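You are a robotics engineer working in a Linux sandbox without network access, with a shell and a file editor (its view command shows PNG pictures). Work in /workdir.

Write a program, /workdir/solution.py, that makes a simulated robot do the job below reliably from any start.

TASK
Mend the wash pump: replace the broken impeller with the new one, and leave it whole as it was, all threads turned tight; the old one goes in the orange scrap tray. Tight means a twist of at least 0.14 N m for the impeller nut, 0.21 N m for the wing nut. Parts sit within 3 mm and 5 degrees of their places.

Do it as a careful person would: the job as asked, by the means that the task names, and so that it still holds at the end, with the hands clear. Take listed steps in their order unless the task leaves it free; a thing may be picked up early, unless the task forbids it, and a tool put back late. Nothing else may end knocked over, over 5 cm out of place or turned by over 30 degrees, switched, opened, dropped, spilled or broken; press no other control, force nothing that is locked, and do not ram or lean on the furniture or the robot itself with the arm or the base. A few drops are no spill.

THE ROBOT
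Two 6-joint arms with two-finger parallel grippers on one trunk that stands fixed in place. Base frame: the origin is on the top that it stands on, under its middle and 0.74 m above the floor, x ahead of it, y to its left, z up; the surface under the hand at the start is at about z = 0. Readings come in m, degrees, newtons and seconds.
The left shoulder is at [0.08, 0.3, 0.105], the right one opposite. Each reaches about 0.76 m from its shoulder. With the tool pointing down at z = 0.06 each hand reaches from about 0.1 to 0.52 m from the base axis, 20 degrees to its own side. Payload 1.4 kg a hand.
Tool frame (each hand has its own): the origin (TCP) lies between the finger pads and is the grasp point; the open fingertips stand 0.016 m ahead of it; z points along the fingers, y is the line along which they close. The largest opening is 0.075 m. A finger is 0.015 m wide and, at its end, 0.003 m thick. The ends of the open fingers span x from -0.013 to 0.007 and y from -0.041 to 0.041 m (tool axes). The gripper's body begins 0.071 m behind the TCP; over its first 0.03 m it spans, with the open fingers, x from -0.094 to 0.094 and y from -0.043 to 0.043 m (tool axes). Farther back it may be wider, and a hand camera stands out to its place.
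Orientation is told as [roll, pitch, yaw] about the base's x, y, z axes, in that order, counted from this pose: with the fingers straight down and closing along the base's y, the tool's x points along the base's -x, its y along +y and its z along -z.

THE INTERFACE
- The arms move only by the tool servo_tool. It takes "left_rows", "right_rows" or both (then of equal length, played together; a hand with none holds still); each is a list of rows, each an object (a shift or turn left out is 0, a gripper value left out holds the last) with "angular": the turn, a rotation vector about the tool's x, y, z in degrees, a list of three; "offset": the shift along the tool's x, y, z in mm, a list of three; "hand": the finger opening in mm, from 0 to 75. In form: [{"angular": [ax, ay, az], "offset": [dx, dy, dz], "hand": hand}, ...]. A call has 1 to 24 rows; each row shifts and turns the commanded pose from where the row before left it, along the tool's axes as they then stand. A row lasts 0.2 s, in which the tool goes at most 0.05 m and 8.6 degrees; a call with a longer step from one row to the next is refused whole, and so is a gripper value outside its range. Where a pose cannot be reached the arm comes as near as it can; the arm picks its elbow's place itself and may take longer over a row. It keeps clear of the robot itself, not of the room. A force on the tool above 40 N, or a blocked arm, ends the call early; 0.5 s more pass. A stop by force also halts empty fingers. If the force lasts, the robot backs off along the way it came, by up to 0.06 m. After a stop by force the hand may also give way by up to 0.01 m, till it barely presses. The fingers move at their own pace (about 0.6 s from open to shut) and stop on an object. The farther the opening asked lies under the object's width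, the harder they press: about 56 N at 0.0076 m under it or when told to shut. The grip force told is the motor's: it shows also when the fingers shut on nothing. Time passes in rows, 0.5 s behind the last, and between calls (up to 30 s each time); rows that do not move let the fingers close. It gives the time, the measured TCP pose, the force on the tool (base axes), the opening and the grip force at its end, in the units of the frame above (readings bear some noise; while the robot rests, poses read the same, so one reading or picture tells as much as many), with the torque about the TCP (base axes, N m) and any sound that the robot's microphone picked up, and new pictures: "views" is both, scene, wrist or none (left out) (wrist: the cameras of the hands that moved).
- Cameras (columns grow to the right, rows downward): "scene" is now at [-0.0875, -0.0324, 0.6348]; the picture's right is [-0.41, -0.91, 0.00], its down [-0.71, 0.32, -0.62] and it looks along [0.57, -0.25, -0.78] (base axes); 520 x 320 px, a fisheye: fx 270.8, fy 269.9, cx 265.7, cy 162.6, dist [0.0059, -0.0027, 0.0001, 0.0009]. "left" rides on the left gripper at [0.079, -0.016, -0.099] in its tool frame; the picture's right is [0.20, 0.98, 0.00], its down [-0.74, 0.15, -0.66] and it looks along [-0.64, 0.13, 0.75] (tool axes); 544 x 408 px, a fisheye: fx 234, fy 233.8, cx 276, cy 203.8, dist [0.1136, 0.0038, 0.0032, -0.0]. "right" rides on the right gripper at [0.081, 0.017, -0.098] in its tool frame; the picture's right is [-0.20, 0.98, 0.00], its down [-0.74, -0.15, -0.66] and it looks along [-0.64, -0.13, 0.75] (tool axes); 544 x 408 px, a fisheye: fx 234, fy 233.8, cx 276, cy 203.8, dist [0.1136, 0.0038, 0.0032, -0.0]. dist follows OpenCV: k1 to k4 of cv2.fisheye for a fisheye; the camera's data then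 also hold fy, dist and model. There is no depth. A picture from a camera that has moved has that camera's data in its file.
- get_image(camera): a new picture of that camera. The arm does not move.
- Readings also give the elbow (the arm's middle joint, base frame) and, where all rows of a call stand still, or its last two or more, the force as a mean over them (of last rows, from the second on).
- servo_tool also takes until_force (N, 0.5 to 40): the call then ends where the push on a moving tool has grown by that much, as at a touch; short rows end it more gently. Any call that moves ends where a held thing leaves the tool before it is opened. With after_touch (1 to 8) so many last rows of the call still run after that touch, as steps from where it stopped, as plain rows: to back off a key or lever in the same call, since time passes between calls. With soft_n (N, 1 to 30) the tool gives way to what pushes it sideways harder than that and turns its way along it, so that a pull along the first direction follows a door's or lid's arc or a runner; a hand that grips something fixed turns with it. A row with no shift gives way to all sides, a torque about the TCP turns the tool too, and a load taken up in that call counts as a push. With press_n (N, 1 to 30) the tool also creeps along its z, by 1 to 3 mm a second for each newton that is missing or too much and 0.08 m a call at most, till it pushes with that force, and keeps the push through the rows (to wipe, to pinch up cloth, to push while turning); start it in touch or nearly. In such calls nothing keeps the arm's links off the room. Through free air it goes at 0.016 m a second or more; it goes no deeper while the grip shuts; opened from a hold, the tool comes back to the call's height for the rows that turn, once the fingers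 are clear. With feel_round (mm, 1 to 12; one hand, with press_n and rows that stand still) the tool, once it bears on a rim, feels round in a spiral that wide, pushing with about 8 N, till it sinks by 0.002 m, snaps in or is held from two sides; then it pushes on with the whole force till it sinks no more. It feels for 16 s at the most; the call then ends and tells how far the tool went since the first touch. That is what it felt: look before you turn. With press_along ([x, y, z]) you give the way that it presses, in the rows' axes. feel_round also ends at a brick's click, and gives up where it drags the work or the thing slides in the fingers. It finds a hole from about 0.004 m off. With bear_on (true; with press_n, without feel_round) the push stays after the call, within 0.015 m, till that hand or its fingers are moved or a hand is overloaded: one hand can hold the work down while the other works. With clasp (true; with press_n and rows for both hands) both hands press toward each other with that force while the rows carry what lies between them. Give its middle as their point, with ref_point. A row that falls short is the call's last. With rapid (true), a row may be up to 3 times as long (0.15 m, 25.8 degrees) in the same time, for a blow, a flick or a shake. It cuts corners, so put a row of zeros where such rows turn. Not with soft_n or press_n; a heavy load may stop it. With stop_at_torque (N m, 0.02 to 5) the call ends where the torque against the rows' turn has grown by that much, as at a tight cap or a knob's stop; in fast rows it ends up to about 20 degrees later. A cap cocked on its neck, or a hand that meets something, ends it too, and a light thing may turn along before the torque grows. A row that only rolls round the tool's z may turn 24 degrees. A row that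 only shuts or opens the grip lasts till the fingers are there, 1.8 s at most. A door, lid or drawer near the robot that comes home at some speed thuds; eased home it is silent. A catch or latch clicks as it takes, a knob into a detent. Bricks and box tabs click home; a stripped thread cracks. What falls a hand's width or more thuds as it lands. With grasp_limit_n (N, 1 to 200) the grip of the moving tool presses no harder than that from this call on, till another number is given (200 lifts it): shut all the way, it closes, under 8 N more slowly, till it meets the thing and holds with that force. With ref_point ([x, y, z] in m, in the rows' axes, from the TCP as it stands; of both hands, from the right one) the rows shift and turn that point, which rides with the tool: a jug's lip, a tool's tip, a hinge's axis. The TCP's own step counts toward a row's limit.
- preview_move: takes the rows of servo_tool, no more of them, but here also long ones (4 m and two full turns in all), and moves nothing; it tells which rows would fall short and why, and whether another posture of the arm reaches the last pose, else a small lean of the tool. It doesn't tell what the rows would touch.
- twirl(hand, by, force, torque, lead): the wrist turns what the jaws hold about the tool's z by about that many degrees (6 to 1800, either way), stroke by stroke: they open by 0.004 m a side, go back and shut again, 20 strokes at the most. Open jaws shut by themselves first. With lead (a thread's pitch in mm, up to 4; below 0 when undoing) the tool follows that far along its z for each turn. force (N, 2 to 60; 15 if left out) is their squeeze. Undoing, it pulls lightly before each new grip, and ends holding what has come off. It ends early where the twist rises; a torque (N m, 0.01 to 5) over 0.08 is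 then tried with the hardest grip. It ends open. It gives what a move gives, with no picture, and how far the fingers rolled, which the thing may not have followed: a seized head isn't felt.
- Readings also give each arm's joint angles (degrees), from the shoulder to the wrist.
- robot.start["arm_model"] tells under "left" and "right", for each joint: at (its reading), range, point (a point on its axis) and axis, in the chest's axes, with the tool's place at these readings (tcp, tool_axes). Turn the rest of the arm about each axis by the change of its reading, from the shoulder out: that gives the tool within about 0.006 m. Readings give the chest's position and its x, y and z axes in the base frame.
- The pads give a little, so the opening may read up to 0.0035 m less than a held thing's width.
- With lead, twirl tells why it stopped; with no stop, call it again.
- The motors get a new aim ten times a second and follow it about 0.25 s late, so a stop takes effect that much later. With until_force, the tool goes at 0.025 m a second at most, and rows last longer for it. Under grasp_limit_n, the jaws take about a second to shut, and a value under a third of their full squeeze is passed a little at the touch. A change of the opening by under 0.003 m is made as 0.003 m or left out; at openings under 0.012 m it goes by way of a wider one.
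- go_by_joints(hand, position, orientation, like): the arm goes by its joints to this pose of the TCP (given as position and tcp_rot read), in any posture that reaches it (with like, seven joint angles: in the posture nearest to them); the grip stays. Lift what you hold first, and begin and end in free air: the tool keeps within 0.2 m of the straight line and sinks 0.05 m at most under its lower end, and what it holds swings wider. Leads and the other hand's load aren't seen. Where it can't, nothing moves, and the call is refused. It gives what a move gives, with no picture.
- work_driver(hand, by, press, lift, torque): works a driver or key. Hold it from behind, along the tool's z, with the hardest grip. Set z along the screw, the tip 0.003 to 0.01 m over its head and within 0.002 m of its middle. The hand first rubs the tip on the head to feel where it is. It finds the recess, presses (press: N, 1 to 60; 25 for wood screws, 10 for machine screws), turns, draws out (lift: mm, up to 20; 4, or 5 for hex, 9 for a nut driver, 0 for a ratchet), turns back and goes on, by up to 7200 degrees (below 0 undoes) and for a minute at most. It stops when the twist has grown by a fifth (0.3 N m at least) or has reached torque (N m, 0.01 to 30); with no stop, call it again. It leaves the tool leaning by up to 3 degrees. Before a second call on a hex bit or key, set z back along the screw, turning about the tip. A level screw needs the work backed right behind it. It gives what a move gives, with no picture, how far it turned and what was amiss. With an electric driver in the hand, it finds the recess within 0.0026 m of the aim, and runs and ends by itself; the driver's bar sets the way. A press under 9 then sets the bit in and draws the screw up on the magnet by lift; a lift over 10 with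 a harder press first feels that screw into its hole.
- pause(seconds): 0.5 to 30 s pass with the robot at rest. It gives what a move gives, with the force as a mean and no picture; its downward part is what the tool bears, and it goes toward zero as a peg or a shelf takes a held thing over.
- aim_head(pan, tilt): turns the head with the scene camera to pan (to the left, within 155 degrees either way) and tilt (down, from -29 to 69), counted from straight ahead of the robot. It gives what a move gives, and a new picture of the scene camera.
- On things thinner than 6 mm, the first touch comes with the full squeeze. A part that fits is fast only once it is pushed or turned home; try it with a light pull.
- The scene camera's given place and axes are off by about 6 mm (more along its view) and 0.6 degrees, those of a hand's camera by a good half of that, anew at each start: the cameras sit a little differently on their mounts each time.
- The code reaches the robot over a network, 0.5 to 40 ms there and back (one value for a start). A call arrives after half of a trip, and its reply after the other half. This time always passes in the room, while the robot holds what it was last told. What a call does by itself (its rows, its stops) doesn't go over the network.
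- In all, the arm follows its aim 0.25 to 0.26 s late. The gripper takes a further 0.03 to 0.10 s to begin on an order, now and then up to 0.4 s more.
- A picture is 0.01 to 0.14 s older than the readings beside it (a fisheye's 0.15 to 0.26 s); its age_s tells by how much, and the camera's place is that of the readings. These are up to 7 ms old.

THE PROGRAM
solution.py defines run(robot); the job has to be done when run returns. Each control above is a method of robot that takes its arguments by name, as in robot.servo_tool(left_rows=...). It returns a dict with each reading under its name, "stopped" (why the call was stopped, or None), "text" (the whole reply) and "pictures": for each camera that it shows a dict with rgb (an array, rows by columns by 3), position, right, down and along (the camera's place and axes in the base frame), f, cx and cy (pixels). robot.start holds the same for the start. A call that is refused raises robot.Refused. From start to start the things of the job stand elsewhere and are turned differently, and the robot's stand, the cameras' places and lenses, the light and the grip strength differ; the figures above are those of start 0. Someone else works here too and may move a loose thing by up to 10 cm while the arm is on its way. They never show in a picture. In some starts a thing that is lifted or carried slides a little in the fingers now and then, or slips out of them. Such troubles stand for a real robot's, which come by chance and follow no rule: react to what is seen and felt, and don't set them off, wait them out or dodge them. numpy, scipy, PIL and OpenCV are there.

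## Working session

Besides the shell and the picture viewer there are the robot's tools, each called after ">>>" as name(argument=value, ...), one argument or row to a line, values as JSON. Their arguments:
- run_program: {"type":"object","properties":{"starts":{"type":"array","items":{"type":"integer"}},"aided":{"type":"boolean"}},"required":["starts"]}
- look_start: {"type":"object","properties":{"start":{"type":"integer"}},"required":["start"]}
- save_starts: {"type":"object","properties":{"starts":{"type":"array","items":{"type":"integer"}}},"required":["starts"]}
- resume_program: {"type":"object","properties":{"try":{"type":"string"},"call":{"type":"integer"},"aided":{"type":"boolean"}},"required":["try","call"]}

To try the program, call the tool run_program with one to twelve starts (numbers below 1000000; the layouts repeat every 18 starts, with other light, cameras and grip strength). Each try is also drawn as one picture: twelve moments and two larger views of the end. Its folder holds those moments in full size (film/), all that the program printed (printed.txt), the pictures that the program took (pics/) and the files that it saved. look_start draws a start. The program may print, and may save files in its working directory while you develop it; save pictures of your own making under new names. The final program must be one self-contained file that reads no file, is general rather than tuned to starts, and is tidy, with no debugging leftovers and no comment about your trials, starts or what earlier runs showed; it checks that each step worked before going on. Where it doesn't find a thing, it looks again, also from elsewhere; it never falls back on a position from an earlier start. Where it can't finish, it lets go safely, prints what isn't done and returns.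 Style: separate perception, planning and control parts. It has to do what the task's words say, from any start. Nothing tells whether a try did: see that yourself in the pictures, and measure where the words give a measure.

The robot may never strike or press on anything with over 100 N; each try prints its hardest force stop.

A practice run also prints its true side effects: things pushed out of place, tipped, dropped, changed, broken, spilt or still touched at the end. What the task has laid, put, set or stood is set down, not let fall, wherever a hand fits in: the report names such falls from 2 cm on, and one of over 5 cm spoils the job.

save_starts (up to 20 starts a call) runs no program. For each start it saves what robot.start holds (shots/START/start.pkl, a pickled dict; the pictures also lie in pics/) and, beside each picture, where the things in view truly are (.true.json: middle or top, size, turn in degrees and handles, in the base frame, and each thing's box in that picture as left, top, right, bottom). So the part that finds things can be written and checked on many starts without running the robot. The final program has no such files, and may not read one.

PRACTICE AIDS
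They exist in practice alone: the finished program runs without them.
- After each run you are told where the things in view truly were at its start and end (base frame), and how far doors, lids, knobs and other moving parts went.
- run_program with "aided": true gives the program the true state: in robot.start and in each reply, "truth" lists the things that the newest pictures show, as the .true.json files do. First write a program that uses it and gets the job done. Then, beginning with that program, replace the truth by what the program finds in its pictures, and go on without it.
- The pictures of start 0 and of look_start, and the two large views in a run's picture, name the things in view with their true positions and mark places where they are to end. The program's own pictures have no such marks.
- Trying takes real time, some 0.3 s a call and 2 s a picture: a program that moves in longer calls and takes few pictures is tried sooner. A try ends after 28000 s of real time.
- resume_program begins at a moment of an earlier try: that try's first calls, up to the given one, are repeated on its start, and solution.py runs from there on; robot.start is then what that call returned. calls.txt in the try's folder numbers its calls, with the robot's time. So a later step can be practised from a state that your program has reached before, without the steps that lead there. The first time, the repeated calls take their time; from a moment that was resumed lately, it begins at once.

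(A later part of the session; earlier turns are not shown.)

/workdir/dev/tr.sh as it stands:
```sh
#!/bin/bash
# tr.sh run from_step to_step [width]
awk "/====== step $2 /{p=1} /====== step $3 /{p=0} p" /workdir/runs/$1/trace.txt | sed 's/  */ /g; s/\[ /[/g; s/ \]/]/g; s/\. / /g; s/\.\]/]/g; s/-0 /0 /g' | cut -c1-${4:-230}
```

```bash
cd /workdir; grep -H "======" runs/012_start23/trace.txt | cut -d: -f2 | head -14; dev/tr.sh 012_start23 7 8 200
```

```text
====== step 0 find the pump at call 0 t 0 cpu 0
====== step 1 learn how the hands are off at call 3 t 8 cpu 10
====== step 2 take off the wing nut at call 38 t 75 cpu 20
====== step 3 take off the wing nut at call 90 t 187 cpu 24
====== step 4 take off the wing nut at call 141 t 292 cpu 27
====== step 5 take off the housing at call 197 t 410 cpu 31
====== step 6 take off the guide ring at call 217 t 445 cpu 33
====== step 7 take off the impeller nut at call 236 t 471 cpu 35
====== step 8 put the old impeller in the tray at call 288 t 577 cpu 38
====== step 9 fit the new impeller at call 310 t 614 cpu 40
====== step 10 fit the impeller nut at call 336 t 647 cpu 43
====== step 10 take the hands away at call 1339 t 2291 cpu 79
====== end t 2296 calls 1340 cpu 80
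====== step 7 take off the impeller nut at call 236 t 471 cpu 35
 plan impeller nut -> on_board: left yaw -156 pitch 0 0.1s
#238 [478] l 27r [44.0] p[260.6 49.6 141.8] yaw -140.8 lean 0.3 lag[0.3 -0.7 0.3][0.3 0.1 -0.5] F[-0.9 1.5 -1.7] T[0.01 -0.01 0.02] o 43.6 g 0 q4 83
 see@239 motor ok 0.72 n381 d[-1.5 -0.2 -0.1 0 0.1 -0.1] / 0.73 n382 d[-1.4 -0.2 -0.1 0 0 -0.1] col 1.00 sd[0.8 0.9 0.4 0.2 0.2 0.3] 0.2s
 at [260.5 48.7 8] yaw 0.2 tilt 0.0 | true [260 50 8] yaw -90.0 tilt 0
#240 [480] l 6r {'until_force': 15} p[260.3 49.5 114.1] yaw -141.1 lean 0.0 lag[0.1 -0.6 -1.1][0 0 -0.3] F[0.6 -0.5 0.7] T[0.01 0.05 0] o 43.6 g 0 q4 77
 see@241 motor ok 0.73 n352 d[-0.1 -0.5 0.2 0 -0.1 -0.1] / 0.73 n351 d[-0.1 -0.5 0.1 0 -0.1 -0.1] col 1.00 sd[0.5 0.6 0.3 0.1 0.1 0.2] 0.2s
 at [260.3 48.7 8] yaw 0.2 tilt 0.1 | true [260 50 8] yaw -90.0 tilt 0
#242 [481] l 3r p[260.1 49.6 111.5] yaw -141.1 lean 0.1 lag[0.2 -0.9 -1.4][-0.1 0 -0.3] F[-0.3 0.4 0.7] T[0.02 0 0.01] o 43.6 g 0 q4 76
#243 [482] l 3r p[260.5 48.5 109.6] yaw -141.8 lean 0.2 lag[-0.2 0.3 0.5][-0.2 -0.1 0.4] F[-0.1 0.6 0.9] T[0.01 0.01 0.01] o 43.6 g 0 q4 76
#244 [484] l 3r [18.0] p[261 49.4 109.6] yaw -141.8 lean 0.1 lag[-0.7 -0.6 0.5][0 -0.1 0.4] F[0.2 -0.8 2.5] T[0.02 0.1 0.02] o 20.9 g 26 q4 76
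#246 [490] l 25r [0.0]{'rapid': True} p[261.4 48.2 110] yaw 37.1 lean 0.5 lag[-1.5 0.1 0.7][-0.2 0.6 1.3] F[1.8 -0.7 4.4] T[-0.05 -0.13 -0.05] o 20.5 g 52 q4 75
 twist 89.9 unwound 0.500 | true [260 50 92] yaw 91.0 tilt 0 offseat [0 0 1]
#247 [493] l 11r [44.0]{'rapid': True} p[260.6 48.3 109.2] yaw -142.0 lean 0.0 lag[-0.3 0.5 1.3][-0.1 0 0.5] F[0.9 -1.7 0.4] T[0.03 -0.01 0.02] o 43.6 g 0 q4 75
 see@248 motor ok 0.73 n298 d[-0.4 -0.7 0.4 -0.1 0 -0] / 0.73 n298 d[-0.5 -0.7 0.4 -0.1 0 0] col 1.00 sd[0.7 0.8 0.4 0.2 0.1 0.2] 0.2s
 at [260 48.6 8] yaw 0.2 tilt 0.1 | true [260 50 8] yaw -90.0 tilt 0
#249 [494] l 3r p[260.8 49.5 108.8] yaw -141.8 lean 0.0 lag[-0.7 -0.8 1.8][0 0 0.4] F[1 -1.8 1.1] T[0.05 -0.03 0.01] o 43.6 g 0 q4 75
#250 [497] l 10r [18.0]{'rapid': True} p[261.6 48.6 109.7] yaw 37.7 lean 0.7 lag[-1.7 -0.3 1.7][0.4 0.4 0.8] F[2.7 -1.3 4.5] T[0 -0.07 -0.02] o 20.9 g 26 q4 75
 twist 90.0 unwound 1.000 | true [260 50 92] yaw -89.0 tilt 0 offseat [0 0 1]
#251 [500] l 10r [44.0]{'rapid': True} p[260.5 49.2 109.8] yaw -141.5 lean 0.1 lag[-0.4 -0.5 1.2][-0.1 0 0.1] F[1.6 -3 1] T[0 0.04 0.05] o 43.9 g 0 q4 76
#252 [503] l 10r [18.0]{'rapid': True} p[261.9 48.7 110.3] yaw 37.6 lean 0.4 lag[-1.8 0 1.3][0.3 0.1 0.9] F[1.6 -1.5 1.6] T[-0.02 -0.11 -0.06] o 20.9 g 25 q4 75
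 twist 90.0 unwound 1.500 | true [260 50 93] yaw 91.0 tilt 0 offseat [0 0 2]
#253 [505] l 10r [44.0]{'rapid': True} p[260.4 48.8 109.2] yaw -141.2 lean 0.1 lag[-0.3 -0.1 2.3][0 0 -0.2] F[1.1 -0.7 0.6] T[-0.03 0.03 0.03] o 43.9 g 0 q4 75
#254 [508] l 10r [18.0]{'rapid': True} p[261.5 48.3 110.5] yaw 37.8 lean 0.3 lag[-1.5 0.4 1.6][0.2 0.1 0.7] F[2 -0.3 1.7] T[-0.06 -0.04 0.03] o 20.9 g 26 q4 76
 twist 90.0 unwound 2.000 | true [260 50 93] yaw -89.0 tilt 0 offseat [0 0 2]
#255 [511] l 10r [44.0]{'rapid': True} p[261.2 49.1 110.8] yaw -141.6 lean 0.2 lag[-1 -0.4 1.3][0.2 0 0.1] F[1.2 -2 0.4] T[0.02 -0.02 0.05] o 43.9 g 0 q4 76
#256 [514] l 10r [18.0]{'rapid': True} p[261 48.3 112] yaw 38.0 lean 0.4 lag[-1 0.4 0.6][0.3 0.1 0.5] F[2.2 -1.2 2.9] T[0.02 0.03 -0.09] o 20.9 g 30 q4 76
 twist 90.0 unwound 2.500 | true [260 50 94] yaw 90.0 tilt 0 offseat [0 0 3]
#257 [516] l 11r [44.0]{'rapid': True} p[260.4 48.6 111.4] yaw -141.4 lean 0.2 lag[-0.3 0.1 1.2][0.2 0 -0.1] F[1.3 -2.3 0.6] T[-0.02 0.04 -0.02] o 43.9 g 0 q4 76
 see@258 motor ok 0.75 n296 d[-0.2 -0.4 0.4 -0.1 0 -0] / 0.75 n296 d[-0.1 -0.4 0.5 -0.1 -0.1 -0] col 1.00 sd[0.7 0.8 0.4 0.2 0.1 0.3] 0.2s
 at [259.8 48.5 8] yaw 0.2 tilt 0.1 | true [260 50 8] yaw -90.0 tilt 0
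#259 [518] l 3r p[260.4 48.7 111] yaw -141.3 lean 0.2 lag[-0.5 -0.1 1.6][0.1 -0.1 -0.1] F[1.4 -1.2 0.6] T[0 0.02 0] o 43.9 g 0 q4 76
#260 [521] l 10r [18.0]{'rapid': True} p[262.1 48.9 112.3] yaw 37.8 lean 0.6 lag[-2.2 -0.5 1.1][0.2 0.5 0.7] F[1.9 -1.8 -0.4] T[0.08 0.1 0.01] o 20.9 g 25 q4 76
 twist 90.0 unwound 3.000 | true [260 50 94] yaw -90.0 tilt 0 offseat [0 0 3]
#261 [523] l 10r [44.0]{'rapid': True} p[262.2 49.3 112.4] yaw -141.5 lean 0.1 lag[-2.3 -0.7 0.7][-0.1 0 0.1] F[0.3 -1.5 0.9] T[-0.01 0.01 0.01] o 43.9 g 0 q4 76
#262 [526] l 10r [18.0]{'rapid': True} p[260.7 47.8 113] yaw 37.4 lean 0.3 lag[-0.9 0.7 0.6][0.3 0 1.1] F[2.4 -2 2.2] T[-0.07 0 -0.04] o 20.9 g 30 q4 76
 twist 90.0 unwound 3.500 | true [260 50 95] yaw 89.0 tilt 0 offseat [0 0 4]
#263 [529] l 10r [44.0]{'rapid': True} p[262 49.2 112.9] yaw -141.4 lean 0.2 lag[-2 -0.6 0.7][0.2 0 -0] F[0.7 -2.6 -0.3] T[0 0.05 0.01] o 43.9 g 0 q4 76
#264 [532] l 10r [18.0]{'rapid': True} p[261.3 48.4 113.4] yaw 37.5 lean 0.3 lag[-1.5 0.2 0.7][0.3 0.1 1] F[-0.9 -3.2 0.4] T[-0.01 0.06 -0.06] o 20.9 g 25 q4 76
 twist 90.0 unwound 4.000 | true [260 50 95] yaw -92.0 tilt 0 offseat [0 0 4]
#265 [534] l 10r [44.0]{'rapid': True} p[261.1 49.7 113.2] yaw -141.5 lean 0.3 lag[-1.1 -1.1 0.9][0.1 -0.2 0.1] F[-0.7 1.7 -1] T[-0.02 0.01 -0.03] o 43.9 g 0 q4 76
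#266 [537] l 10r [18.0]{'rapid': True} p[261.6 48.4 114.4] yaw 37.5 lean 0.3 lag[-1.8 0.2 0.1][0.2 -0.1 1] F[1.2 -1 1.2] T[0.02 0 -0.02] o 20.9 g 30 q4 77
 twist 90.0 unwound 4.500 | true [260 50 96] yaw 87.0 tilt 0 offseat [0 0 5]
#267 [540] l 11r [44.0]{'rapid': True} p[261 49.3 114.8] yaw -141.7 lean 0.2 lag[-1.1 -0.7 -0.2][0.2 0 0.3] F[-0.1 -0.3 -0.3] T[-0.03 -0.01 0.04] o 43.9 g 0 q4 77
 see@268 motor ok 0.76 n302 d[0.5 0.2 0.4 0 -0.1 0.1] / 0.76 n301 d[0.5 0.2 0.4 0 -0.1 0.1] col 1.00 sd[0.8 0.8 0.4 0.2 0.1 0.3] 0.3s
 at [259.8 48.6 8] yaw 0.3 tilt 0.1 | true [260 50 8] yaw -90.0 tilt 0
#269 [541] l 3r p[260.9 49.2 114.5] yaw -141.7 lean 0.2 lag[-0.9 -0.6 0.1][0.2 -0.1 0.2] F[-0.3 0.1 -0] T[0.02 -0.02 -0.02] o 43.9 g 0 q4 77
#270 [544] l 10r [18.0]{'rapid': True} p[261 48.1 115.6] yaw 37.9 lean 0.3 lag[-0.9 0.6 -0.3][0.2 0.1 0.6] F[1.8 -2.3 1.5] T[0.05 -0.01 -0.01] o 20.9 g 30 q4 77
 twist 90.0 unwound 5.000 | true [260 50 96] yaw -93.0 tilt 0 offseat [0 0 5]
#271 [547] l 10r [44.0]{'rapid': True} p[260.8 48.7 114.7] yaw -141.3 lean 0.1 lag[-0.9 -0.1 0.4][0 0 -0.2] F[1.4 -1.7 1.4] T[-0.01 -0.01 0.03] o 43.9 g 0 q4 77
#272 [550] l 10r [18.0]{'rapid': True} p[261.9 48.5 115.8] yaw 37.9 lean 0.4 lag[-2 0.1 -0.2][0.1 0.4 0.6] F[1.8 -0.7 1] T[0.07 0.09 -0.02] o 20.9 g 30 q4 77
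 twist 90.0 unwound 5.500 | true [260 50 97] yaw 86.0 tilt 0 offseat [0 0 6]
#273 [552] l 10r [44.0]{'rapid': True} p[260.6 48.7 115.3] yaw -141.3 lean 0.1 lag[-0.7 -0.1 0.2][-0.2 0.1 -0.1] F[1.2 -2 -0.2] T[0 0.01 0] o 43.9 g 0 q4 77
#274 [555] l 10r [18.0]{'rapid': True} p[261.6 48.6 116.2] yaw 37.9 lean 0.2 lag[-1.7 0 -0.2][0.1 0.2 0.6] F[3.2 -2 1.4] T[0.14 0.1 -0.08] o 20.9 g 30 q4 77
 twist 90.0 unwound 6.000 | true [260 50 97] yaw -94.0 tilt 0 offseat [0 0 6]
#275 [558] l 10r [44.0]{'rapid': True} p[260.6 49.3 115.9] yaw -141.2 lean 0.1 lag[-0.7 -0.7 0.1][-0.1 0.1 -0.2] F[1.6 -1.2 0.4] T[0 0 0] o 43.9 g 0 q4 77
#276 [561] l 10r [18.0]{'rapid': True} p[260.5 48.1 117.2] yaw 38.0 lean 0.1 lag[-0.7 0.5 -1.2][0 0 0.5] F[1.3 -1.1 3.4] T[0.02 0.03 -0.02] o 20.9 g 31 q4 77
 twist 90.0 unwound 6.500 | true [260 50 97] yaw 85.0 tilt 0 offseat [0 0 6]
#277 [562] l 3r [16.5] p[261.2 48.6 116.9] yaw 38.2 lean 0.3 lag[-1.3 0 -0.8][0.2 -0.1 0.3] F[2.2 -1.7 4] T[0.02 0.05 -0.02] o 20.9 g 42 q4 77
#278 [564] l 9r {'until_force': 9} p[260.2 48.4 124.6] yaw 38.2 lean 0.2 lag[-0.3 0.2 0.4][0.2 -0.1 0.3] F[0 0.1 -1.1] T[-0.04 0.03 0.03] o 20.9 g 42 q4 79
#279 [565] l 4r p[260.3 48.4 140.2] yaw 38.2 lean 0.4 lag[-0.3 0.3 -0.1][0.3 0 0.3] F[-1.1 1 -1.6] T[-0.03 0.01 -0.01] o 20.9 g 42 q4 82
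 see@280 impeller nut ok 0.84 n22 d[0.4 0.4 -0.6 -0.4 0.3 0] / 0.89 n21 d[0.2 0.2 -0.9 -0.8 0.5 0] col 1.00 sd[0.6 0.5 0.7 1.1 1.3 1] 0.2s
 at [259.5 48.5 121.6] yaw -179.8 tilt 0.5 offseat [-0.41 -0.11 30.57] inhand [0.6 -0.1 16.1] | true [260 50 120] yaw 85.0 tilt 0 offseat [0 0 29]
#281 [570] l 17r p[382.5 319.8 64] yaw 3.4 lean 0.6 lag[-1.7 0.3 -1.9][0 0.1 0.1] F[-0.2 0 0.4] T[0.01 -0.01 -0.03] o 20.9 g 42 q4 69
 see@282 impeller nut ok 0.50 n22 d[0 0.1 0 -0.1 0 0] / 0.70 n22 d[1.2 0.9 -1.9 4.2 -5.6 -0] col 1.00 sd[0.5 0.4 0.6 0.8 0.9 1] 0.1s
 at [380.5 320 43.6] yaw 145.1 tilt 6.9 inhand [1.7 0 18.1] | true [381 322 42] yaw 50.0 tilt 1
#283 [572] l 6r p[381.2 320.3 33.8] yaw 3.5 lean 6.2 lag[-1.5 -0.2 0.3][-0.1 -0.2 0.1] F[2.2 0.4 -0.5] T[0.05 0.03 0] o 20.9 g 42 q4 54
#284 [573] l 4r {'until_force': 8} p[380.5 319.8 30.4] yaw 3.4 lean 6.3 lag[-0.8 0.2 -0.4][-0.2 -0.1 0.2] F[1.3 0.2 0.5] T[0 0.05 -0.02] o 20.9 g 42 q4 53
#285 [574] l 4r {'until_force': 8} p[380.4 319.4 29.9] yaw 3.4 lean 6.2 lag[-0.7 0.6 -2.8][-0.1 -0.2 0.2] F[1.8 0.7 5.5] T[-0.01 0.08 -0.05] o 20.9 g 41 q4 53
#286 [576] l 3r [44.0] p[381.1 319.7 27.5] yaw 3.4 lean 6.4 lag[-1.4 0.4 -0.3][0.1 0 0.1] F[-0.6 0.3 0.4] T[-0.03 -0.02 0.01] o 43.9 g 0 q4 53
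#287 [577] l 4r p[381.4 320.1 60.5] yaw 3.5 lean 6.3 lag[-1.6 0 0.6][0.1 -0.1 0] F[0.7 -0.5 -0.9] T[0 -0.05 0.01] o 43.9 g 0 q4 60
 see@288 impeller nut ok 0.50 n46 d[-2.6 -3.8 -1.4 0.3 0 -0.2] / 0.78 n46 d[-0.5 -2.8 3.4 -1.6 0.7 -1.7] col 1.00 sd[1.5 1.3 1.7 0.6 0.6 3.7] 0.2s
 at [383.3 321.5 9.7] yaw 143.7 tilt 1.7 | true [381 321 8] yaw 50.0 tilt 0
```

```bash
cd /workdir; dev/tr.sh 012_start23 8 10 200 | grep -v "^$"
```

```text
====== step 8 put the old impeller in the tray at call 288 t 577 cpu 38
 plan old impeller -> in_tray: right yaw 0 pitch 0 0.2s
#289 [582] l 18r p[211.1 512.9 183.8] yaw 54.8 lean 7.3 lag[-2.5 -0.7 1.2][0 0.2 0.2] F[1 1.7 1.2] T[0 0 -0.02] o 43.9 g 0 q4 84
#291 [588] r 27r [70.0] p[260.5 47.2 126.7] yaw 0.3 lean 1.2 lag[-0.8 1.3 0.4][-0.2 -0.1 -0.1] F[-0.5 -1.3 -0.4] T[0.01 -0.02 0.03] o 70.2 g 0 q4 85
 see@292 motor ok 0.76 n373 d[-1 0.7 0.2 0 0 0.2] / 0.76 n373 d[-1 0.7 0.2 -0.1 0 0.2] col 1.00 sd[0.9 1 0.6 0.2 0.2 0.4] 0.2s
 at [259.5 49.3 8] yaw 0.5 tilt 0.1 | true [260 50 8] yaw -90.0 tilt 0
#293 [591] r 6r {'until_force': 15} p[260.4 48.4 97] yaw -0.0 lean 0.2 lag[-0.9 0.9 0.6][-0.1 -0.1 0.2] F[-1.2 -2 -0.7] T[0.02 -0.01 0.02] o 70.2 g 0 q4 79
 see@294 motor ok 0.71 n333 d[0.4 0.2 0.3 0 -0.1 0.1] / 0.72 n332 d[0.5 0.1 0.3 -0.1 -0.1 0.1] col 1.00 sd[0.5 0.5 0.4 0.1 0.1 0.2] 0.2s
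 at [259.5 49.5 8] yaw 0.5 tilt 0.1 | true [260 50 8] yaw -90.0 tilt 0
#295 [592] r 3r p[259.3 48.4 93.5] yaw 0.0 lean 0.3 lag[0.3 1.2 1.2][0.1 -0.2 0.2] F[1.9 1.7 2] T[-0.07 0 0.02] o 70.2 g 0 q4 79
#296 [593] r 3r p[259.8 50.3 94.2] yaw 0.2 lean 0.2 lag[-0.2 -0.7 0.4][-0.2 0.1 0.1] F[-0.1 -0.3 0.5] T[-0.01 0 0.01] o 70.2 g 0 q4 78
#297 [594] r 3r p[259.9 49.8 94] yaw 0.2 lean 0.1 lag[-0.3 -0.2 0.6][-0.1 0.1 0.1] F[1.4 1.8 0.6] T[0.05 0 0] o 70.2 g 0 q4 78
#298 [596] r 3r [48.4] p[259.7 50 94.5] yaw 0.3 lean 0.2 lag[-0.1 -0.4 0.1][0.1 0.1 -0] F[1 0.9 1.3] T[-0.02 0.03 0.05] o 52.9 g 41 q4 79
#299 [598] r 10r {'until_force': 15} p[259.3 50.3 123.5] yaw 0.4 lean 0.4 lag[0.3 -0.7 -0.9][-0.3 0.4 -0.1] F[-2.1 -3.1 -1.6] T[0.03 -0.01 0.02] o 52.9 g 41 q4 85
#300 [600] r 4r p[260.2 49.6 136] yaw 0.2 lean 1.7 lag[-0.8 -0.3 1.7][0.2 0.1 0] F[1.4 2.1 0.4] T[-0.01 -0.04 0] o 52.9 g 41 q4 87
 see@301 old impeller ok 0.54 n86 d[0.4 -0.1 0.6 0.1 0 0] / 0.56 n86 d[0.8 -0.1 1.9 -0.2 -4.2 -0] col 1.00 sd[0.8 0.3 0.8 0.8 1.5 1.1] 0.1s
 at [260.7 49.9 119.8] yaw 0.3 tilt 1.7 offseat [1.1 0.31 41.77] inhand [-0.3 0 15.4] | true [260 51 118] yaw -90.0 tilt 2 offseat [0 1 40]
#302 [604] r 18r p[252.1 -260.9 79.8] yaw 11.4 lean 0.7 lag[-0.5 0.1 -1.9][0.5 0.2 0.1] F[-0.4 0.2 0.2] T[0 -0.01 -0.01] o 52.9 g 42 q4 65
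 see@303 scrap tray ok 0.77 n82 d[0.6 -0.5 0.8 -0.3 -0.6 -0.3] / 0.79 n83 d[0.9 -0.5 0.9 -1.5 -1.1 -0.3] col 1.00 sd[2.9 1.8 1.5 0.9 0.7 0.7] 0.1s
 at [252.3 -261 8] yaw 0.7 tilt 1.2 | true [250 -260 8] yaw -90.0 tilt 0
 see@303 old impeller ok 0.51 n86 d[0.1 -0.1 0 0 -0.1 0] / 0.50 n86 d[0.4 -0.1 -0.1 0 -0.8 -0] col 1.00 sd[0.4 0.2 0.4 0.7 0.7 1.1] 0.1s
 at [252.6 -261 63.2] yaw 11.5 tilt 0.4 inhand [-0.4 -0.1 15.4] | true [252 -260 64] yaw -79.0 tilt 1
#304 [606] r 8r p[252.3 -261.6 35.1] yaw 11.3 lean 0.5 lag[-0.4 0.6 -2.1][0.4 0.2 0.2] F[0 0.5 0.9] T[-0.02 0.02 -0.01] o 52.9 g 41 q4 54
#305 [608] r 5r {'until_force': 8} p[252.6 -261.3 30.4] yaw 11.4 lean 0.5 lag[-0.7 0.3 -1.4][0.4 0.1 0.1] F[0.2 -0.1 0.7] T[-0.03 0.03 -0.03] o 52.9 g 41 q4 53
#306 [609] r 4r {'until_force': 8} p[252.3 -261.3 27.6] yaw 11.4 lean 0.5 lag[-0.4 0.2 -1.6][0.4 0.2 0.1] F[0.1 0.1 0.8] T[0.02 0.02 -0.01] o 52.9 g 41 q4 52
#307 [611] r 4r {'until_force': 8} p[252.2 -261.3 27.1] yaw 11.4 lean 0.5 lag[-0.3 0.2 -3.6][0.4 0.2 0.1] F[0.5 0.1 6.4] T[-0.04 0.14 0.03] o 52.9 g 40 q4 52
#308 [613] r 3r [64.9] p[252.2 -261.4 27.5] yaw 11.4 lean 0.5 lag[-0.3 0.4 -4][0.4 0.2 0.1] F[-0.2 0 0.3] T[0 0 -0.01] o 64.8 g 0 q4 52
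#309 [614] r 4r p[252.5 -260.7 57.5] yaw 11.5 lean 0.5 lag[-0.6 -0.4 0.5][0.4 0.1 -0] F[0.3 0 -1] T[-0.03 -0.01 0.03] o 64.8 g 0 q4 60
 see@310 old impeller ok 0.49 n100 d[-0.1 0.1 -0.5 -0.2 0 0] / 0.52 n100 d[0.5 0 -1.3 -0.2 -0.8 -0] col 1.00 sd[0.8 0.6 0.7 0.6 0.6 2.3] 0.2s
 at [252.5 -261.4 11.1] yaw 11.5 tilt 0.1 | true [251 -261 12] yaw -79.0 tilt 0
====== step 9 fit the new impeller at call 310 t 614 cpu 40
 plan new impeller -> on_pump: right yaw 38 pitch 0 0.1s
#311 [617] r 9r [70.0] p[255.7 -144.2 58.4] yaw 38.3 lean 2.3 lag[0.2 0.4 -1.2][0 0.1 0.1] F[0.1 -0.1 0.2] T[-0.01 0.01 0.01] o 69.8 g 0 q4 58
 see@312 new impeller ok 0.81 n100 d[-2.5 1.6 -0.4 -0.5 2.9 0.1] / 0.81 n100 d[-2.3 1.7 -0.9 -0.4 2.7 -0] col 1.00 sd[1.7 1.1 2.7 2 1.9 10] 0.2s
 at [253.5 -142.9 8.3] yaw -0.0 tilt 1.1 | true [254 -142 8] yaw -99.0 tilt 0
#313 [619] r 6r {'until_force': 15} p[254.4 -143.5 29.2] yaw 38.4 lean 1.5 lag[-0.8 0.9 -1.3][0.6 0.5 0] F[-1.2 -0.1 0.2] T[-0.03 0.01 -0.02] o 69.8 g 0 q4 54
 see@314 new impeller ok 0.76 n100 d[0.5 0.3 -0.3 0.2 -0.1 0] / 0.76 n100 d[0.7 0.4 -0.6 0.4 -0.1 0] col 1.00 sd[0.5 0.4 0.6 0.6 0.6 10] 0.2s
 at [253.8 -143 8.1] yaw -0.0 tilt 0.9 | true [254 -142 8] yaw -99.0 tilt 0
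#315 [620] r 4r p[254 -142.8 25.4] yaw 38.3 lean 1.0 lag[-0.1 0 -0.7][0.2 0.2 0.1] F[0.2 0.6 0.8] T[-0.03 0.02 0.04] o 69.8 g 0 q4 53
#316 [622] r 3r p[253.4 -142.2 25.4] yaw 38.5 lean 0.9 lag[0.5 -0.5 -0.7][-0.1 -0.1 -0.1] F[-0.2 0.1 1.1] T[-0.02 -0.01 -0.02] o 69.8 g 0 q4 53
#317 [623] r 3r p[253.7 -142.5 25.3] yaw 38.5 lean 0.9 lag[0.2 -0.2 -0.6][-0.1 -0.1 -0.1] F[-0.3 0.1 0.9] T[-0.01 0.01 -0.05] o 69.8 g 0 q4 53
#318 [624] r 3r [48.4] p[253.6 -142.9 25.1] yaw 38.4 lean 0.8 lag[0.3 0.2 -0.4][-0.1 -0.1 0] F[1.3 1.2 2.7] T[-0.12 0.02 -0.01] o 51.8 g 30 q4 53
#319 [626] r 5r {'until_force': 15} p[254.5 -143.5 32.5] yaw 38.2 lean 0.7 lag[-0.6 0.8 2.1][-0.2 0 0.2] F[-0.3 0.4 -1.1] T[-0.04 0 -0.01] o 51.8 g 30 q4 54
#320 [627] r 4r p[254.7 -143 48.1] yaw 38.3 lean 0.5 lag[-0.9 0.4 1.5][-0.3 0.2 0.1] F[0.2 0.5 -0.8] T[-0.03 0.01 0.01] o 51.8 g 30 q4 58
 see@321 new impeller ok 0.64 n86 d[-0.4 -0.2 0.3 0.4 -0.5 -0] / 0.65 n86 d[-0.6 -0.2 0.6 0.3 -0.5 0.1] col 1.00 sd[0.6 0.5 0.8 1.1 1.3 1.1] 0.1s
 at [254.7 -143.1 31.4] yaw -0.1 tilt 0.2 inhand [0 0.1 16.2] | true [255 -142 31] yaw -99.0 tilt 0
#322 [631] r 14r p[257.8 49.1 151.2] yaw 0.8 lean 5.3 lag[0.4 0 -1.5][-0.5 0.1 -0.3] F[-1.8 -2.8 -1.6] T[0.04 0 0.02] o 51.5 g 29 q4 84
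 see@323 motor ok 0.77 n226 d[0 -0.4 0.3 0 0 -0] / 0.77 n226 d[0 -0.4 0.3 0 0 -0] col 1.00 sd[0.9 0.9 0.5 0.2 0.1 0.3] 0.2s
 at [258.7 49.4 8.1] yaw 0.5 tilt 0.1 | true [260 50 8] yaw -90.0 tilt 0
 see@323 new impeller ok 0.54 n86 d[-0.2 -0.1 0 0.1 0 -0] / 0.57 n87 d[-0.3 0 0.6 1.7 -2.1 -0] col 1.00 sd[0.3 0.3 0.4 0.6 0.6 1.1] 0.1s
 at [258.3 50.7 134.1] yaw -37.6 tilt 5.6 offseat [-0.42 1.16 55.99] inhand [0.1 0.1 16.2] | true [259 51 130] yaw -136.0 tilt 5 offseat [-1 1 52]
#324 [632] r 3r p[258.3 48.5 128] yaw 0.7 lean 1.7 lag[0.6 0.7 -1.1][-0.4 -0.2 -0.3] F[-1.2 -1.8 -1.3] T[-0.02 -0.01 0.01] o 51.5 g 29 q4 85
 see@325 motor ok 0.76 n246 d[0.3 -0.3 0 0 0 -0.1] / 0.76 n246 d[0.3 -0.3 0 0 0 -0.1] col 1.00 sd[0.4 0.4 0.3 0.1 0.1 0.2] 0.2s
 at [258.8 49.3 8.1] yaw 0.4 tilt 0.1 | true [260 50 8] yaw -90.0 tilt 0
 see@325 new impeller ok 0.63 n86 d[-0.2 0 0 0 0.3 -0] / 0.66 n87 d[-0.6 -0.1 0.4 0.3 0.6 -0] col 1.00 sd[0.3 0.2 0.3 0.5 0.6 1.1] 0.1s
 at [258.4 49.3 110.9] yaw -37.7 tilt 1.9 offseat [-0.49 -0.12 32.84] inhand [0.2 0.1 16.2] | true [259 50 109] yaw -136.0 tilt 2 offseat [-1 0 31]
#326 [634] r 4r p[259.6 50 125] yaw 0.3 lean 0.6 lag[-0.4 -0.6 -1.1][-0.2 -0.1 0] F[-2 -3.2 -1.3] T[-0.01 0.05 0.01] o 51.5 g 28 q4 87
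#327 [635] r 3r p[259.1 49.2 123.8] yaw 0.4 lean 0.7 lag[0.1 0.2 -1.4][0.1 -0.1 -0.1] F[0.4 0.6 0.9] T[0.03 0.02 -0.01] o 51.5 g 29 q4 87
#328 [636] r 3r p[258.5 49 121.5] yaw 0.4 lean 0.9 lag[0.6 0.5 -0.4][0.3 -0.3 -0.1] F[1.6 1.1 1] T[0 0.02 0] o 51.5 g 29 q4 87
#329 [637] r 3r p[259.5 49 119.3] yaw 0.1 lean 0.5 lag[-0.4 0.4 1.1][0.1 0.1 0.2] F[0.8 0.9 0] T[0.02 0.03 0.01] o 51.5 g 29 q4 86
#330 [638] r 3r p[259.1 49.7 119.8] yaw 0.2 lean 0.4 lag[0 -0.3 0][0 0.1 0.1] F[-0.3 -1.5 -1] T[0.04 0.02 -0.01] o 51.5 g 29 q4 86
#331 [640] r 5r {'until_force': 9} p[259 49 115.7] yaw 0.2 lean 0.7 lag[0.2 0.3 0.2][0.2 -0.1 0.1] F[1.8 2.6 0.6] T[-0.01 0.04 -0.02] o 51.5 g 29 q4 85
#332 [642] r 10r {'until_force': 12} p[258.8 49.6 95.8] yaw 0.2 lean 0.5 lag[0.4 -0.3 -2.4][0 0 0.1] F[2.6 2.7 6.7] T[-0.01 -0.03 0] o 51.5 g 29 q4 80
 see@333 motor ok 0.72 n238 d[-0.2 0.4 0.2 0 -0.1 0.1] / 0.72 n239 d[-0.2 0.4 0.2 0 -0.1 0.1] col 1.00 sd[2.5 2.6 1.7 0.5 0.5 0.5] 0.2s
 at [258.7 49.4 8.1] yaw 0.5 tilt 0.1 | true [260 50 8] yaw -90.0 tilt 0
 see@333 new impeller ok 0.70 n78 d[0 0 0 0 0.1 -0] / 0.70 n78 d[-0.1 0 -0.1 0 0.3 -0] col 1.00 sd[0.2 0.2 0.3 0.4 0.4 1.1] 0.1s
 at [258.7 49.3 78.6] yaw -38.2 tilt 0.3 offseat [-0.06 -0.18 0.53] inhand [0.2 0.1 16.2] | true [260 50 78] yaw -136.0 tilt 0 offseat [0 0 0]
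#334 [645] r 3r [70.0] p[259.1 49.2 96] yaw 0.1 lean 0.6 lag[0.4 -0.2 -2.8][0 0 0.1] F[0.6 0.3 0.1] T[-0.02 0.02 -0.02] o 69.5 g 0 q4 80
#335 [647] r 4r p[259.8 49.4 126.5] yaw 0.0 lean 0.5 lag[-0.5 -0.4 -0.9][-0.5 0.4 0.2] F[-1.3 -2.4 -1.3] T[0.01 -0.01 0.02] o 69.5 g 0 q4 86
 see@336 motor ok 0.77 n282 d[0 -0.5 0.1 -0.1 0.1 -0] / 0.77 n282 d[-0.1 -0.6 0.1 -0.1 0.2 -0] col 1.00 sd[2 1.8 1.3 0.3 0.4 0.4] 0.2s
 at [258.8 49.4 8.1] yaw 0.5 tilt 0.1 | true [260 50 8] yaw -90.0 tilt 0
 see@336 new impeller ok 0.78 n92 d[-0.2 0.4 0.3 0.2 -0.2 0] / 0.78 n92 d[-0.2 0.4 0.4 0.3 -0.2 0] col 1.00 sd[0.7 0.7 0.7 0.7 0.7 0.7] 0.1s
 at [258.9 49.7 78.3] yaw -38.2 tilt 0.2 offseat [0.06 0.21 0.27] | true [260 50 78] yaw -136.0 tilt 0 offseat [0 0 0]
```

```bash
cd /workdir; dev/tr.sh 012_start23 10 11 200 | head -90
```

```text
====== step 10 fit the impeller nut at call 336 t 647 cpu 43
 plan impeller nut -> on_pump: left yaw 4 pitch 0 0.1s
#338 [654] r 28r p[209.9 -511.5 183.6] yaw -55.1 lean 4.1 lag[-1.3 -0.4 1.6][-0.4 0.1 0.1] F[1.4 -1.9 1.3] T[0.01 0 -0.04] o 69.5 g 0 q4 85
#339 [658] l 18r [44.0] p[382.7 321 62.2] yaw 3.4 lean 1.8 lag[-1 1.2 -1.5][0.3 0.3 0.6] F[0 0.7 0.6] T[-0.02 -0.02 0] o 43.9 g 0 q4 66
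 see@340 impeller nut ok 0.77 n46 d[0.3 1.8 0.2 0.2 -0.2 0.8] / 0.79 n46 d[0.3 1.6 0 -0.6 -0.1 -0.1] col 1.00 sd[1.2 1.1 1.4 1.3 1.3 5.5] 0.2s
 at [381.8 321.5 9.9] yaw 144.5 tilt 1.6 | true [381 321 8] yaw 50.0 tilt 0
#341 [661] l 6r {'until_force': 15} p[382.8 320.9 33.5] yaw 3.5 lean 1.4 lag[-1.7 0.3 -1.6][0.3 0 0.5] F[0.2 0.1 0.6] T[0.01 0.01 -0.01] o 43.9 g 0 q4 61
 see@342 impeller nut ok 0.65 n46 d[-0.1 -0.3 -0.1 -0.1 0.2 -0.4] / 0.67 n46 d[-0.7 -0.6 -0.8 -0.2 1.1 -1.2] col 1.00 sd[0.8 0.8 1.1 1.1 1 5.2] 0.1s
 at [382 321.6 9.7] yaw 143.3 tilt 1.7 | true [381 321 8] yaw 50.0 tilt 0
#343 [662] l 4r p[381.6 319.5 28.4] yaw 3.4 lean 1.7 lag[-0.2 1.7 0.3][0 0 0.2] F[2.5 0.1 0] T[-0.02 0.02 -0.03] o 43.9 g 0 q4 59
#344 [663] l 3r p[382.5 321.4 29.6] yaw 3.7 lean 1.8 lag[-1.1 -0.2 -0.8][0 0.1 -0.1] F[-1.8 0 -0.6] T[-0.01 0.02 -0.04] o 43.9 g 0 q4 59
#345 [664] l 3r p[381.5 321.4 29] yaw 3.6 lean 1.7 lag[-0.1 -0.2 -0.2][0.1 0 -0] F[1.2 -0.1 0.3] T[0.01 0 -0.02] o 43.9 g 0 q4 59
#346 [666] l 3r [16.5] p[381.5 321.5 28.9] yaw 3.6 lean 1.7 lag[-0.1 -0.3 -0.2][0 0 -0] F[0.3 -0.2 1.1] T[-0.03 0.04 -0.01] o 20.9 g 42 q4 59
#347 [668] l 5r {'until_force': 15} p[381.5 321.1 36.7] yaw 3.6 lean 1.6 lag[-0.1 0.2 2][0 -0.1 -0] F[0.4 -0.3 -2] T[0 -0.05 -0.01] o 20.9 g 42 q4 61
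#348 [669] l 4r p[381.8 321.3 51.5] yaw 3.6 lean 1.6 lag[-0.4 0 2.1][0 -0.1 -0] F[0.2 0.1 -1.4] T[0.02 0 0.02] o 20.9 g 41 q4 64
 see@349 impeller nut ok 0.49 n22 d[0 0 -0.1 -0.1 0 0] / 0.69 n22 d[1.4 1.1 -2.2 5.3 -6.3 -0] col 1.00 sd[0.6 0.5 0.7 1.1 1.3 1] 0.1s
 at [380.6 322 30.5] yaw 143.2 tilt 6.9 inhand [1.4 0 18.4] | true [381 321 30] yaw 50.0 tilt 0
#350 [673] l 17r p[258.3 47.8 154.1] yaw 38.2 lean 7.9 lag[-0.3 0.9 0.3][0.1 -0.3 0.3] F[1.1 -1.9 0.2] T[-0.03 -0.02 -0.02] o 20.9 g 41 q4 85
 see@351 motor ok 0.74 n265 d[1.7 0.6 0.3 0 -0.1 0] / 0.75 n265 d[1.7 0.7 0.3 0.1 0 -0] col 1.00 sd[0.9 0.9 0.4 0.2 0.2 0.3] 0.2s
 at [259.8 49.4 8.1] yaw 0.4 tilt 0.1 | true [260 50 8] yaw -90.0 tilt 0
 see@351 impeller nut ok 0.59 n22 d[-0.3 -0.2 -0.3 -0.1 0.3 0] / 0.60 n22 d[-0.7 -0.5 -0.6 -0.3 0.7 0] col 1.00 sd[1.4 1.3 1.6 1.3 1.6 3.2] 0.1s
 at [258.5 48.6 132.6] yaw 177.9 tilt 1.0 offseat [-1.44 -0.93 41.48] inhand [1.1 0 18.7] | true [259 49 133] yaw 85.0 tilt 7 offseat [-1 -1 42]
#352 [675] l 3r p[258 49 132.4] yaw 38.4 lean 7.9 lag[0.8 -0.4 -0.5][0.2 0.1 0] F[-0.1 -0.3 0.5] T[0.01 0.03 -0.02] o 20.9 g 42 q4 81
 see@353 motor ok 0.76 n247 d[0.6 0.5 -0.2 0 0.1 0.1] / 0.77 n247 d[0.6 0.6 -0.2 0.1 0.1 0.1] col 1.00 sd[0.5 0.5 0.3 0.1 0.1 0.2] 0.2s
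 at [260.1 49.5 8.1] yaw 0.4 tilt 0.1 | true [260 50 8] yaw -90.0 tilt 0
 see@353 impeller nut ok 0.53 n22 d[-0.2 -0.2 -0.2 -0.1 0.3 0] / 0.60 n22 d[-1.5 -1.3 1.8 -5.6 6.6 -0] col 1.00 sd[1.3 1.2 1.5 1.2 1.4 3.2] 0.1s
 at [258.9 50.5 110.9] yaw 178.1 tilt 0.4 offseat [-1.3 0.9 19.79] inhand [0.9 0 19] | true [258 51 112] yaw 86.0 tilt 7 offseat [-2 1 21]
#354 [676] l 4r p[259.5 47.8 128] yaw 38.5 lean 7.9 lag[-0.6 0.7 0.8][-0.5 0 -0.1] F[-0.8 0.7 -0.7] T[0.01 0.03 -0.02] o 20.9 g 41 q4 81
#355 [677] l 3r p[259.8 48.6 126.4] yaw 38.6 lean 7.8 lag[-0.9 0 1][-0.3 0 -0.2] F[1.2 -2.1 0.5] T[0.02 0.02 0.04] o 20.9 g 41 q4 80
#356 [678] l 3r p[258.9 49.1 125.3] yaw 38.6 lean 7.8 lag[0 -0.5 0.8][-0.3 0 -0.2] F[1.5 -1.6 0.7] T[0.02 0.01 0.02] o 20.9 g 41 q4 80
#357 [680] l 3r p[259.2 48.8 124.6] yaw 38.5 lean 7.4 lag[-0.2 -0.2 0.9][0.4 0 -0.1] F[0.8 -1.3 0.4] T[0.01 0.01 0] o 20.9 g 41 q4 79
#358 [681] l 5r {'until_force': 9} p[258.7 48.4 121.2] yaw 38.4 lean 7.5 lag[0.2 0.1 -0.2][0.2 0 0] F[1 -0.7 0.4] T[0.04 0.03 0.02] o 20.9 g 41 q4 78
#359 [683] l 5r {'until_force': 12} p[258.5 47.3 118] yaw 38.4 lean 7.2 lag[0.4 1.2 -0.4][0.5 -0.1 0] F[0.6 -0.5 0.6] T[-0.01 0.03 0] o 20.9 g 41 q4 77
 see@360 motor ok 0.71 n234 d[-0.3 -0.5 0.1 0 0.1 -0.2] / 0.72 n233 d[-0.3 -0.4 0.1 0.1 0.1 -0.2] col 0.95 sd[2.7 2.7 1.5 0.5 0.5 0.5] 0.2s
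 at [260.2 49.4 8.1] yaw 0.4 tilt 0.1 | true [260 50 8] yaw -90.0 tilt 0
 see@360 impeller nut ok 0.53 n22 d[-0.2 -0.2 -0.1 -0.1 0 -0] / 0.76 n22 d[-1.6 -1.2 2.3 -6 7.2 -0] col 1.00 sd[1.2 1.1 1.4 1.1 1.4 3.2] 0.2s
 at [261.5 50.3 98.6] yaw 178.0 tilt 8.9 offseat [1.28 0.78 7.5] inhand [-0.9 -0.1 16.9] | true [260 50 98] yaw 86.0 tilt 6 offseat [0 0 7]
#361 [688] l 17r {'rapid': True, 'stop_at_torque': 0.09} p[260 50 115.4] yaw -141.5 lean 1.8 lag[0.3 -0.8 -0.3][0.1 0.2 -0.1] F[1.1 -2.8 3.4] T[0.1 0.2 0] o 20.9 g 41 q4 77
 twist -90.1 unwound 5.500 | true [260 50 97] yaw -91.0 tilt 0 offseat [0 0 6]
#362 [691] l 10r [44.0]{'rapid': True} p[260.7 48.4 115.1] yaw 37.9 lean 1.7 lag[-0.3 1.3 0.9][0.3 0.2 0.7] F[2.7 -1 0.7] T[0 0 0.02] o 43.9 g 0 q4 77
#363 [696] l 18r [18.0]{'rapid': True, 'stop_at_torque': 0.09} p[260.2 49.7 113.7] yaw -140.9 lean 1.9 lag[-0.2 -0.3 0.7][-0.3 0.3 -0.4] F[1.1 -1.9 -0.1] T[-0.03 -0.12 0.04] o 20.9 g 29 q4 77
 twist -90.0 unwound 5.000 | true [260 50 96] yaw 92.0 tilt 0 offseat [0 0 5]
#364 [699] l 11r [44.0]{'rapid': True} p[260.9 49.2 114.6] yaw 37.9 lean 1.7 lag[-0.5 0.5 0.9][0.2 0.2 0.7] F[1.5 -1.2 0.4] T[0.03 0.02 0.01] o 43.9 g 0 q4 76
 see@365 motor ok 0.77 n226 d[0.6 0.2 0.5 0 0 -0] / 0.77 n226 d[0.5 0.2 0.5 0 0.1 -0.1] col 1.00 sd[0.9 0.8 0.4 0.2 0.2 0.3] 0.2s
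 at [260.6 49.6 8.1] yaw 0.3 tilt 0.1 | true [260 50 8] yaw -90.0 tilt 0
#366 [700] l 3r p[261.3 48.4 115.3] yaw 38.7 lean 1.7 lag[-0.5 1.5 0.2][0.1 0 -0.1] F[-1.6 1.2 -0.8] T[0.02 0 0.01] o 43.9 g 0 q4 77
#367 [706] l 18r [18.0]{'rapid': True, 'stop_at_torque': 0.09} p[259.8 49.5 114.3] yaw -140.5 lean 1.6 lag[0.6 0 -0.1][0 0.1 -0.9] F[1.3 -1.5 2.7] T[0.05 0.11 0.02] o 20.9 g 26 q4 77
 twist -90.0 unwound 4.500 | true [260 50 96] yaw -85.0 tilt 0 offseat [0 0 5]
#368 [708] l 10r [44.0]{'rapid': True} p[261.3 49.1 113.6] yaw 38.6 lean 1.6 lag[-0.4 0.8 1.4][-0.1 0 -0] F[1.6 -1.5 1] T[0 0.02 0] o 43.9 g 0 q4 77
#369 [713] l 10r [18.0]{'rapid': True, 'stop_at_torque': 0.09} p[260 49.5 113.6] yaw -140.3 lean 1.4 lag[0.4 0 0.8][-0.2 -0.3 -1.1] F[1.7 -0.5 1.5] T[-0.1 0 0] o 20.9 g 25 q4 77
 twist -90.0 unwound 4.000 | true [260 50 95] yaw 97.0 tilt 0 offseat [0 0 4]
#370 [716] l 10r [44.0]{'rapid': True} p[260.9 48.6 112.2] yaw 38.6 lean 1.8 lag[0 1.3 2.3][0.1 -0.1 -0] F[2.1 -1.5 0.2] T[0.02 0.01 -0.04] o 43.9 g 0 q4 76
#371 [719] l 10r [18.0]{'rapid': True, 'stop_at_torque': 0.09} p[260.5 50.1 111.8] yaw -140.3 lean 1.6 lag[-0.1 -0.6 2.1][-0.4 -0.2 -1.1] F[1.9 -1.5 -0.4] T[0.07 -0.02 0.11] o 20.9 g 25 q4 77
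 twist -90.0 unwound 3.500 | true [260 50 95] yaw -81.0 tilt 0 offseat [0 0 4]
#372 [722] l 10r [44.0]{'rapid': True} p[261.1 49 112.3] yaw 38.4 lean 1.6 lag[-0.2 0.9 1.7][0.1 0.3 0.2] F[1.1 -1.2 1.7] T[0.03 -0.01 -0.02] o 43.9 g 0 q4 76
#373 [726] l 10r [18.0]{'rapid': True, 'stop_at_torque': 0.09} p[259.9 49.4 111.5] yaw -140.7 lean 1.8 lag[0.5 0.1 1.9][-0.3 0 -0.7] F[-1 4.4 -0.5] T[-0.13 -0.1 0.06] o 20.9 g 26 q4 76
 twist -90.0 unwound 3.000 | true [260 50 94] yaw 101.0 tilt 0 offseat [0 0 3]
#374 [729] l 11r [44.0]{'rapid': True} p[261.1 48.8 110.8] yaw 38.4 lean 1.6 lag[-0.2 1.1 2.7][-0.1 0 0.2] F[1.2 -1.3 0.4] T[-0.02 -0.01 -0.04] o 43.6 g 0 q4 76
 see@375 motor ok 0.74 n225 d[0.4 -0.1 0.4 0 0 -0.1] / 0.74 n225 d[0.2 -0.1 0.5 0 0.1 -0.2] col 1.00 sd[0.8 0.8 0.4 0.2 0.2 0.3] 0.2s
 at [260.7 49.6 8.1] yaw 0.3 tilt 0.1 | true [260 50 8] yaw -90.0 tilt 0
#376 [730] l 3r p[260.9 49.5 111] yaw 38.6 lean 1.8 lag[0.1 0.4 2.5][0.1 -0.1 -0] F[1.8 -1.8 0.7] T[0 -0.02 -0.02] o 43.6 g 0 q4 76
#377 [734] l 10r [18.0]{'rapid': True, 'stop_at_torque': 0.09} p[259.9 49.4 111.3] yaw -140.2 lean 1.5 lag[0.7 -0.1 1.9][-0.2 -0.2 -1.2] F[1.3 -1.4 0.3] T[-0.11 -0.03 0.02] o 20.9 g 26 q4 76
 twist -90.0 unwound 2.500 | true [260 50 94] yaw -78.0 tilt 0 offseat [0 0 3]
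#378 [737] l 10r [44.0]{'rapid': True} p[261.1 49 110.5] yaw 38.7 lean 1.6 lag[-0.1 0.9 2.4][-0.1 0 -0.1] F[1.6 -1.9 0.5] T[0.04 -0.01 -0.02] o 43.6 g 0 q4 76
#379 [741] l 10r [18.0]{'rapid': True, 'stop_at_torque': 0.09} p[260 49.6 109.8] yaw -140.2 lean 1.4 lag[0.5 -0.1 2.6][-0.2 -0.5 -1.2] F[1.1 -1.5 -0.4] T[-0.05 -0.05 0.02] o 20.9 g 26 q4 76
 twist -90.0 unwound 2.000 | true [260 50 93] yaw 103.0 tilt 0 offseat [0 0 2]
#380 [743] l 10r [44.0]{'rapid': True} p[261.6 49.8 109.2] yaw 38.8 lean 1.6 lag[-0.6 0.1 3.2][-0.1 0 -0.2] F[-0.9 -0.2 0] T[-0.01 -0.02 -0.01] o 43.6 g 0 q4 76
#381 [747] l 10r [18.0]{'rapid': True, 'stop_at_torque': 0.09} p[260.4 49.7 109.1] yaw -140.5 lean 1.3 lag[0.2 -0.2 2.8][0 -0.4 -0.9] F[0.8 -0.4 0.2] T[-0.09 -0.08 0.06] o 20.9 g 26 q4 76
 twist -90.0 unwound 1.500 | true [260 50 93] yaw -76.0 tilt 0 offseat [0 0 2]
#382 [750] l 10r [44.0]{'rapid': True} p[261.8 49 109.6] yaw 38.8 lean 1.7 lag[-0.8 0.9 2.4][0.1 0.1 -0.2] F[2.3 -1.6 0.6] T[0.02 0.04 0.01] o 43.6 g 0 q4 76
#383 [753] l 10r [18.0]{'rapid': True, 'stop_at_torque': 0.09} p[259.9 49.3 109.2] yaw -140.4 lean 1.3 lag[0.7 0.2 2.2][0 -0.4 -1] F[1.2 -1.2 0.7] T[0.04 0.05 0.05] o 20.9 g 26 q4 76
 twist -90.0 unwound 1.000 | true [260 50 92] yaw 105.0 tilt 0 offseat [0 0 1]
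#384 [756] l 11r [44.0]{'rapid': True} p[261.9 49.1 108.2] yaw 38.7 lean 1.7 lag[-0.9 0.8 3.3][0.2 0.1 -0.1] F[-0.1 0 -0.1] T[0.04 -0.01 -0.01] o 43.6 g 0 q4 75
 see@385 motor ok 0.72 n223 d[0.1 -0.2 0.3 0 0 -0.1] / 0.72 n226 d[0.1 -0.2 0.3 0 0.1 -0.1] col 1.00 sd[0.8 0.8 0.4 0.2 0.2 0.3] 0.2s
 at [260.9 49.5 8.1] yaw 0.2 tilt 0.1 | true [260 50 8] yaw -90.0 tilt 0
#386 [758] l 3r p[262.1 49.5 108.2] yaw 38.7 lean 1.7 lag[-1 0.4 3.3][0.1 0.1 -0.1] F[-0.4 0.3 -1.1] T[0.01 0.03 -0.02] o 43.6 g 0 q4 75
#387 [763] l 18r [18.0]{'rapid': True, 'stop_at_torque': 0.09} p[259.5 48.8 108.2] yaw -140.2 lean 1.4 lag[1.2 0.5 2.9][0 -0.2 -1.2] F[0.1 -1.2 0.7] T[-0.04 0 0.04] o 20.9 g 26 q4 76
 twist -90.0 unwound 0.500 | true [260 50 92] yaw -73.0 tilt 0 offseat [0 0 1]
#388 [766] l 10r [44.0]{'rapid': True} p[261.4 49.2 108.1] yaw 38.4 lean 1.8 lag[-0.3 0.7 2.9][0 -0.1 0.2] F[-1.3 1.5 -0.8] T[-0.04 -0.05 -0.02] o 43.6 g 0 q4 76
#389 [771] l 18r [18.0]{'rapid': True, 'stop_at_torque': 0.09} p[259.6 49.2 107.4] yaw -140.8 lean 1.5 lag[1.1 0.3 3][0 -0.1 -0.6] F[1.6 -2.2 1.4] T[-0.03 0.04 0.01] o 20.9 g 26 q4 75
 twist -90.0 unwound -0.000 | true [260 50 91] yaw 108.0 tilt 0 offseat [0 0 0]
#390 [774] l 10r [44.0]{'rapid': True} p[261.1 49.4 107.4] yaw 38.6 lean 1.8 lag[0 0.5 3.1][0.1 -0.1 -0] F[-0.7 1 -0.4] T[0.01 0.01 -0.01] o 43.6 g 0 q4 75
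 ! 391 stopped in row 5 (left hand): the torque grew by the amount asked; the commanded pose is now the measured one
#391 [776] l 18r [18.0]{'rapid': True, 'stop_at_torque': 0.09} p[260.6 48.6 107.6] yaw 11.0 lean 2.1 lag[0 0 0][0 0 0] F[2.3 -2.3 2.9] T[-0.07 0.04 -0.09] o 20.9 g 27 q4 78
 twist 62.4 unwound -0.077 STOPPED | true [260 50 91] yaw 81.0 tilt 0 offseat [0 0 0]
#392 [777] l 1r p[260.6 48.6 107.5] yaw 11.0 lean 2.1 lag[0 0 0.1][0 0 0] F[2 -1.4 2.4] T[0.05 0.02 -0.07] o 20.9 g 26 q4 78
#393 [778] l 1r p[260.6 48.6 107.5] yaw 11.0 lean 2.1 lag[0 0 0.1][0 0 0] F[2.3 -1 2.2] T[0.04 0.01 -0.06] o 20.9 g 26 q4 78
 ! 394 stopped in row 2 (left hand): the torque grew by the amount asked; the commanded pose is now the measured one
#394 [778] l 15r {'rapid': True, 'stop_at_torque': 0.09} p[261.4 49.1 107.9] yaw 6.9 lean 2.0 lag[0 0 0][0 0 0] F[2.7 -1.8 1.9] T[-0.02 -0.05 -0.11] o 20.9 g 26 q4 78
 twist 58.3 unwound -0.088 STOPPED | true [260 50 91] yaw 79.0 tilt 0 offseat [0 0 0]
```

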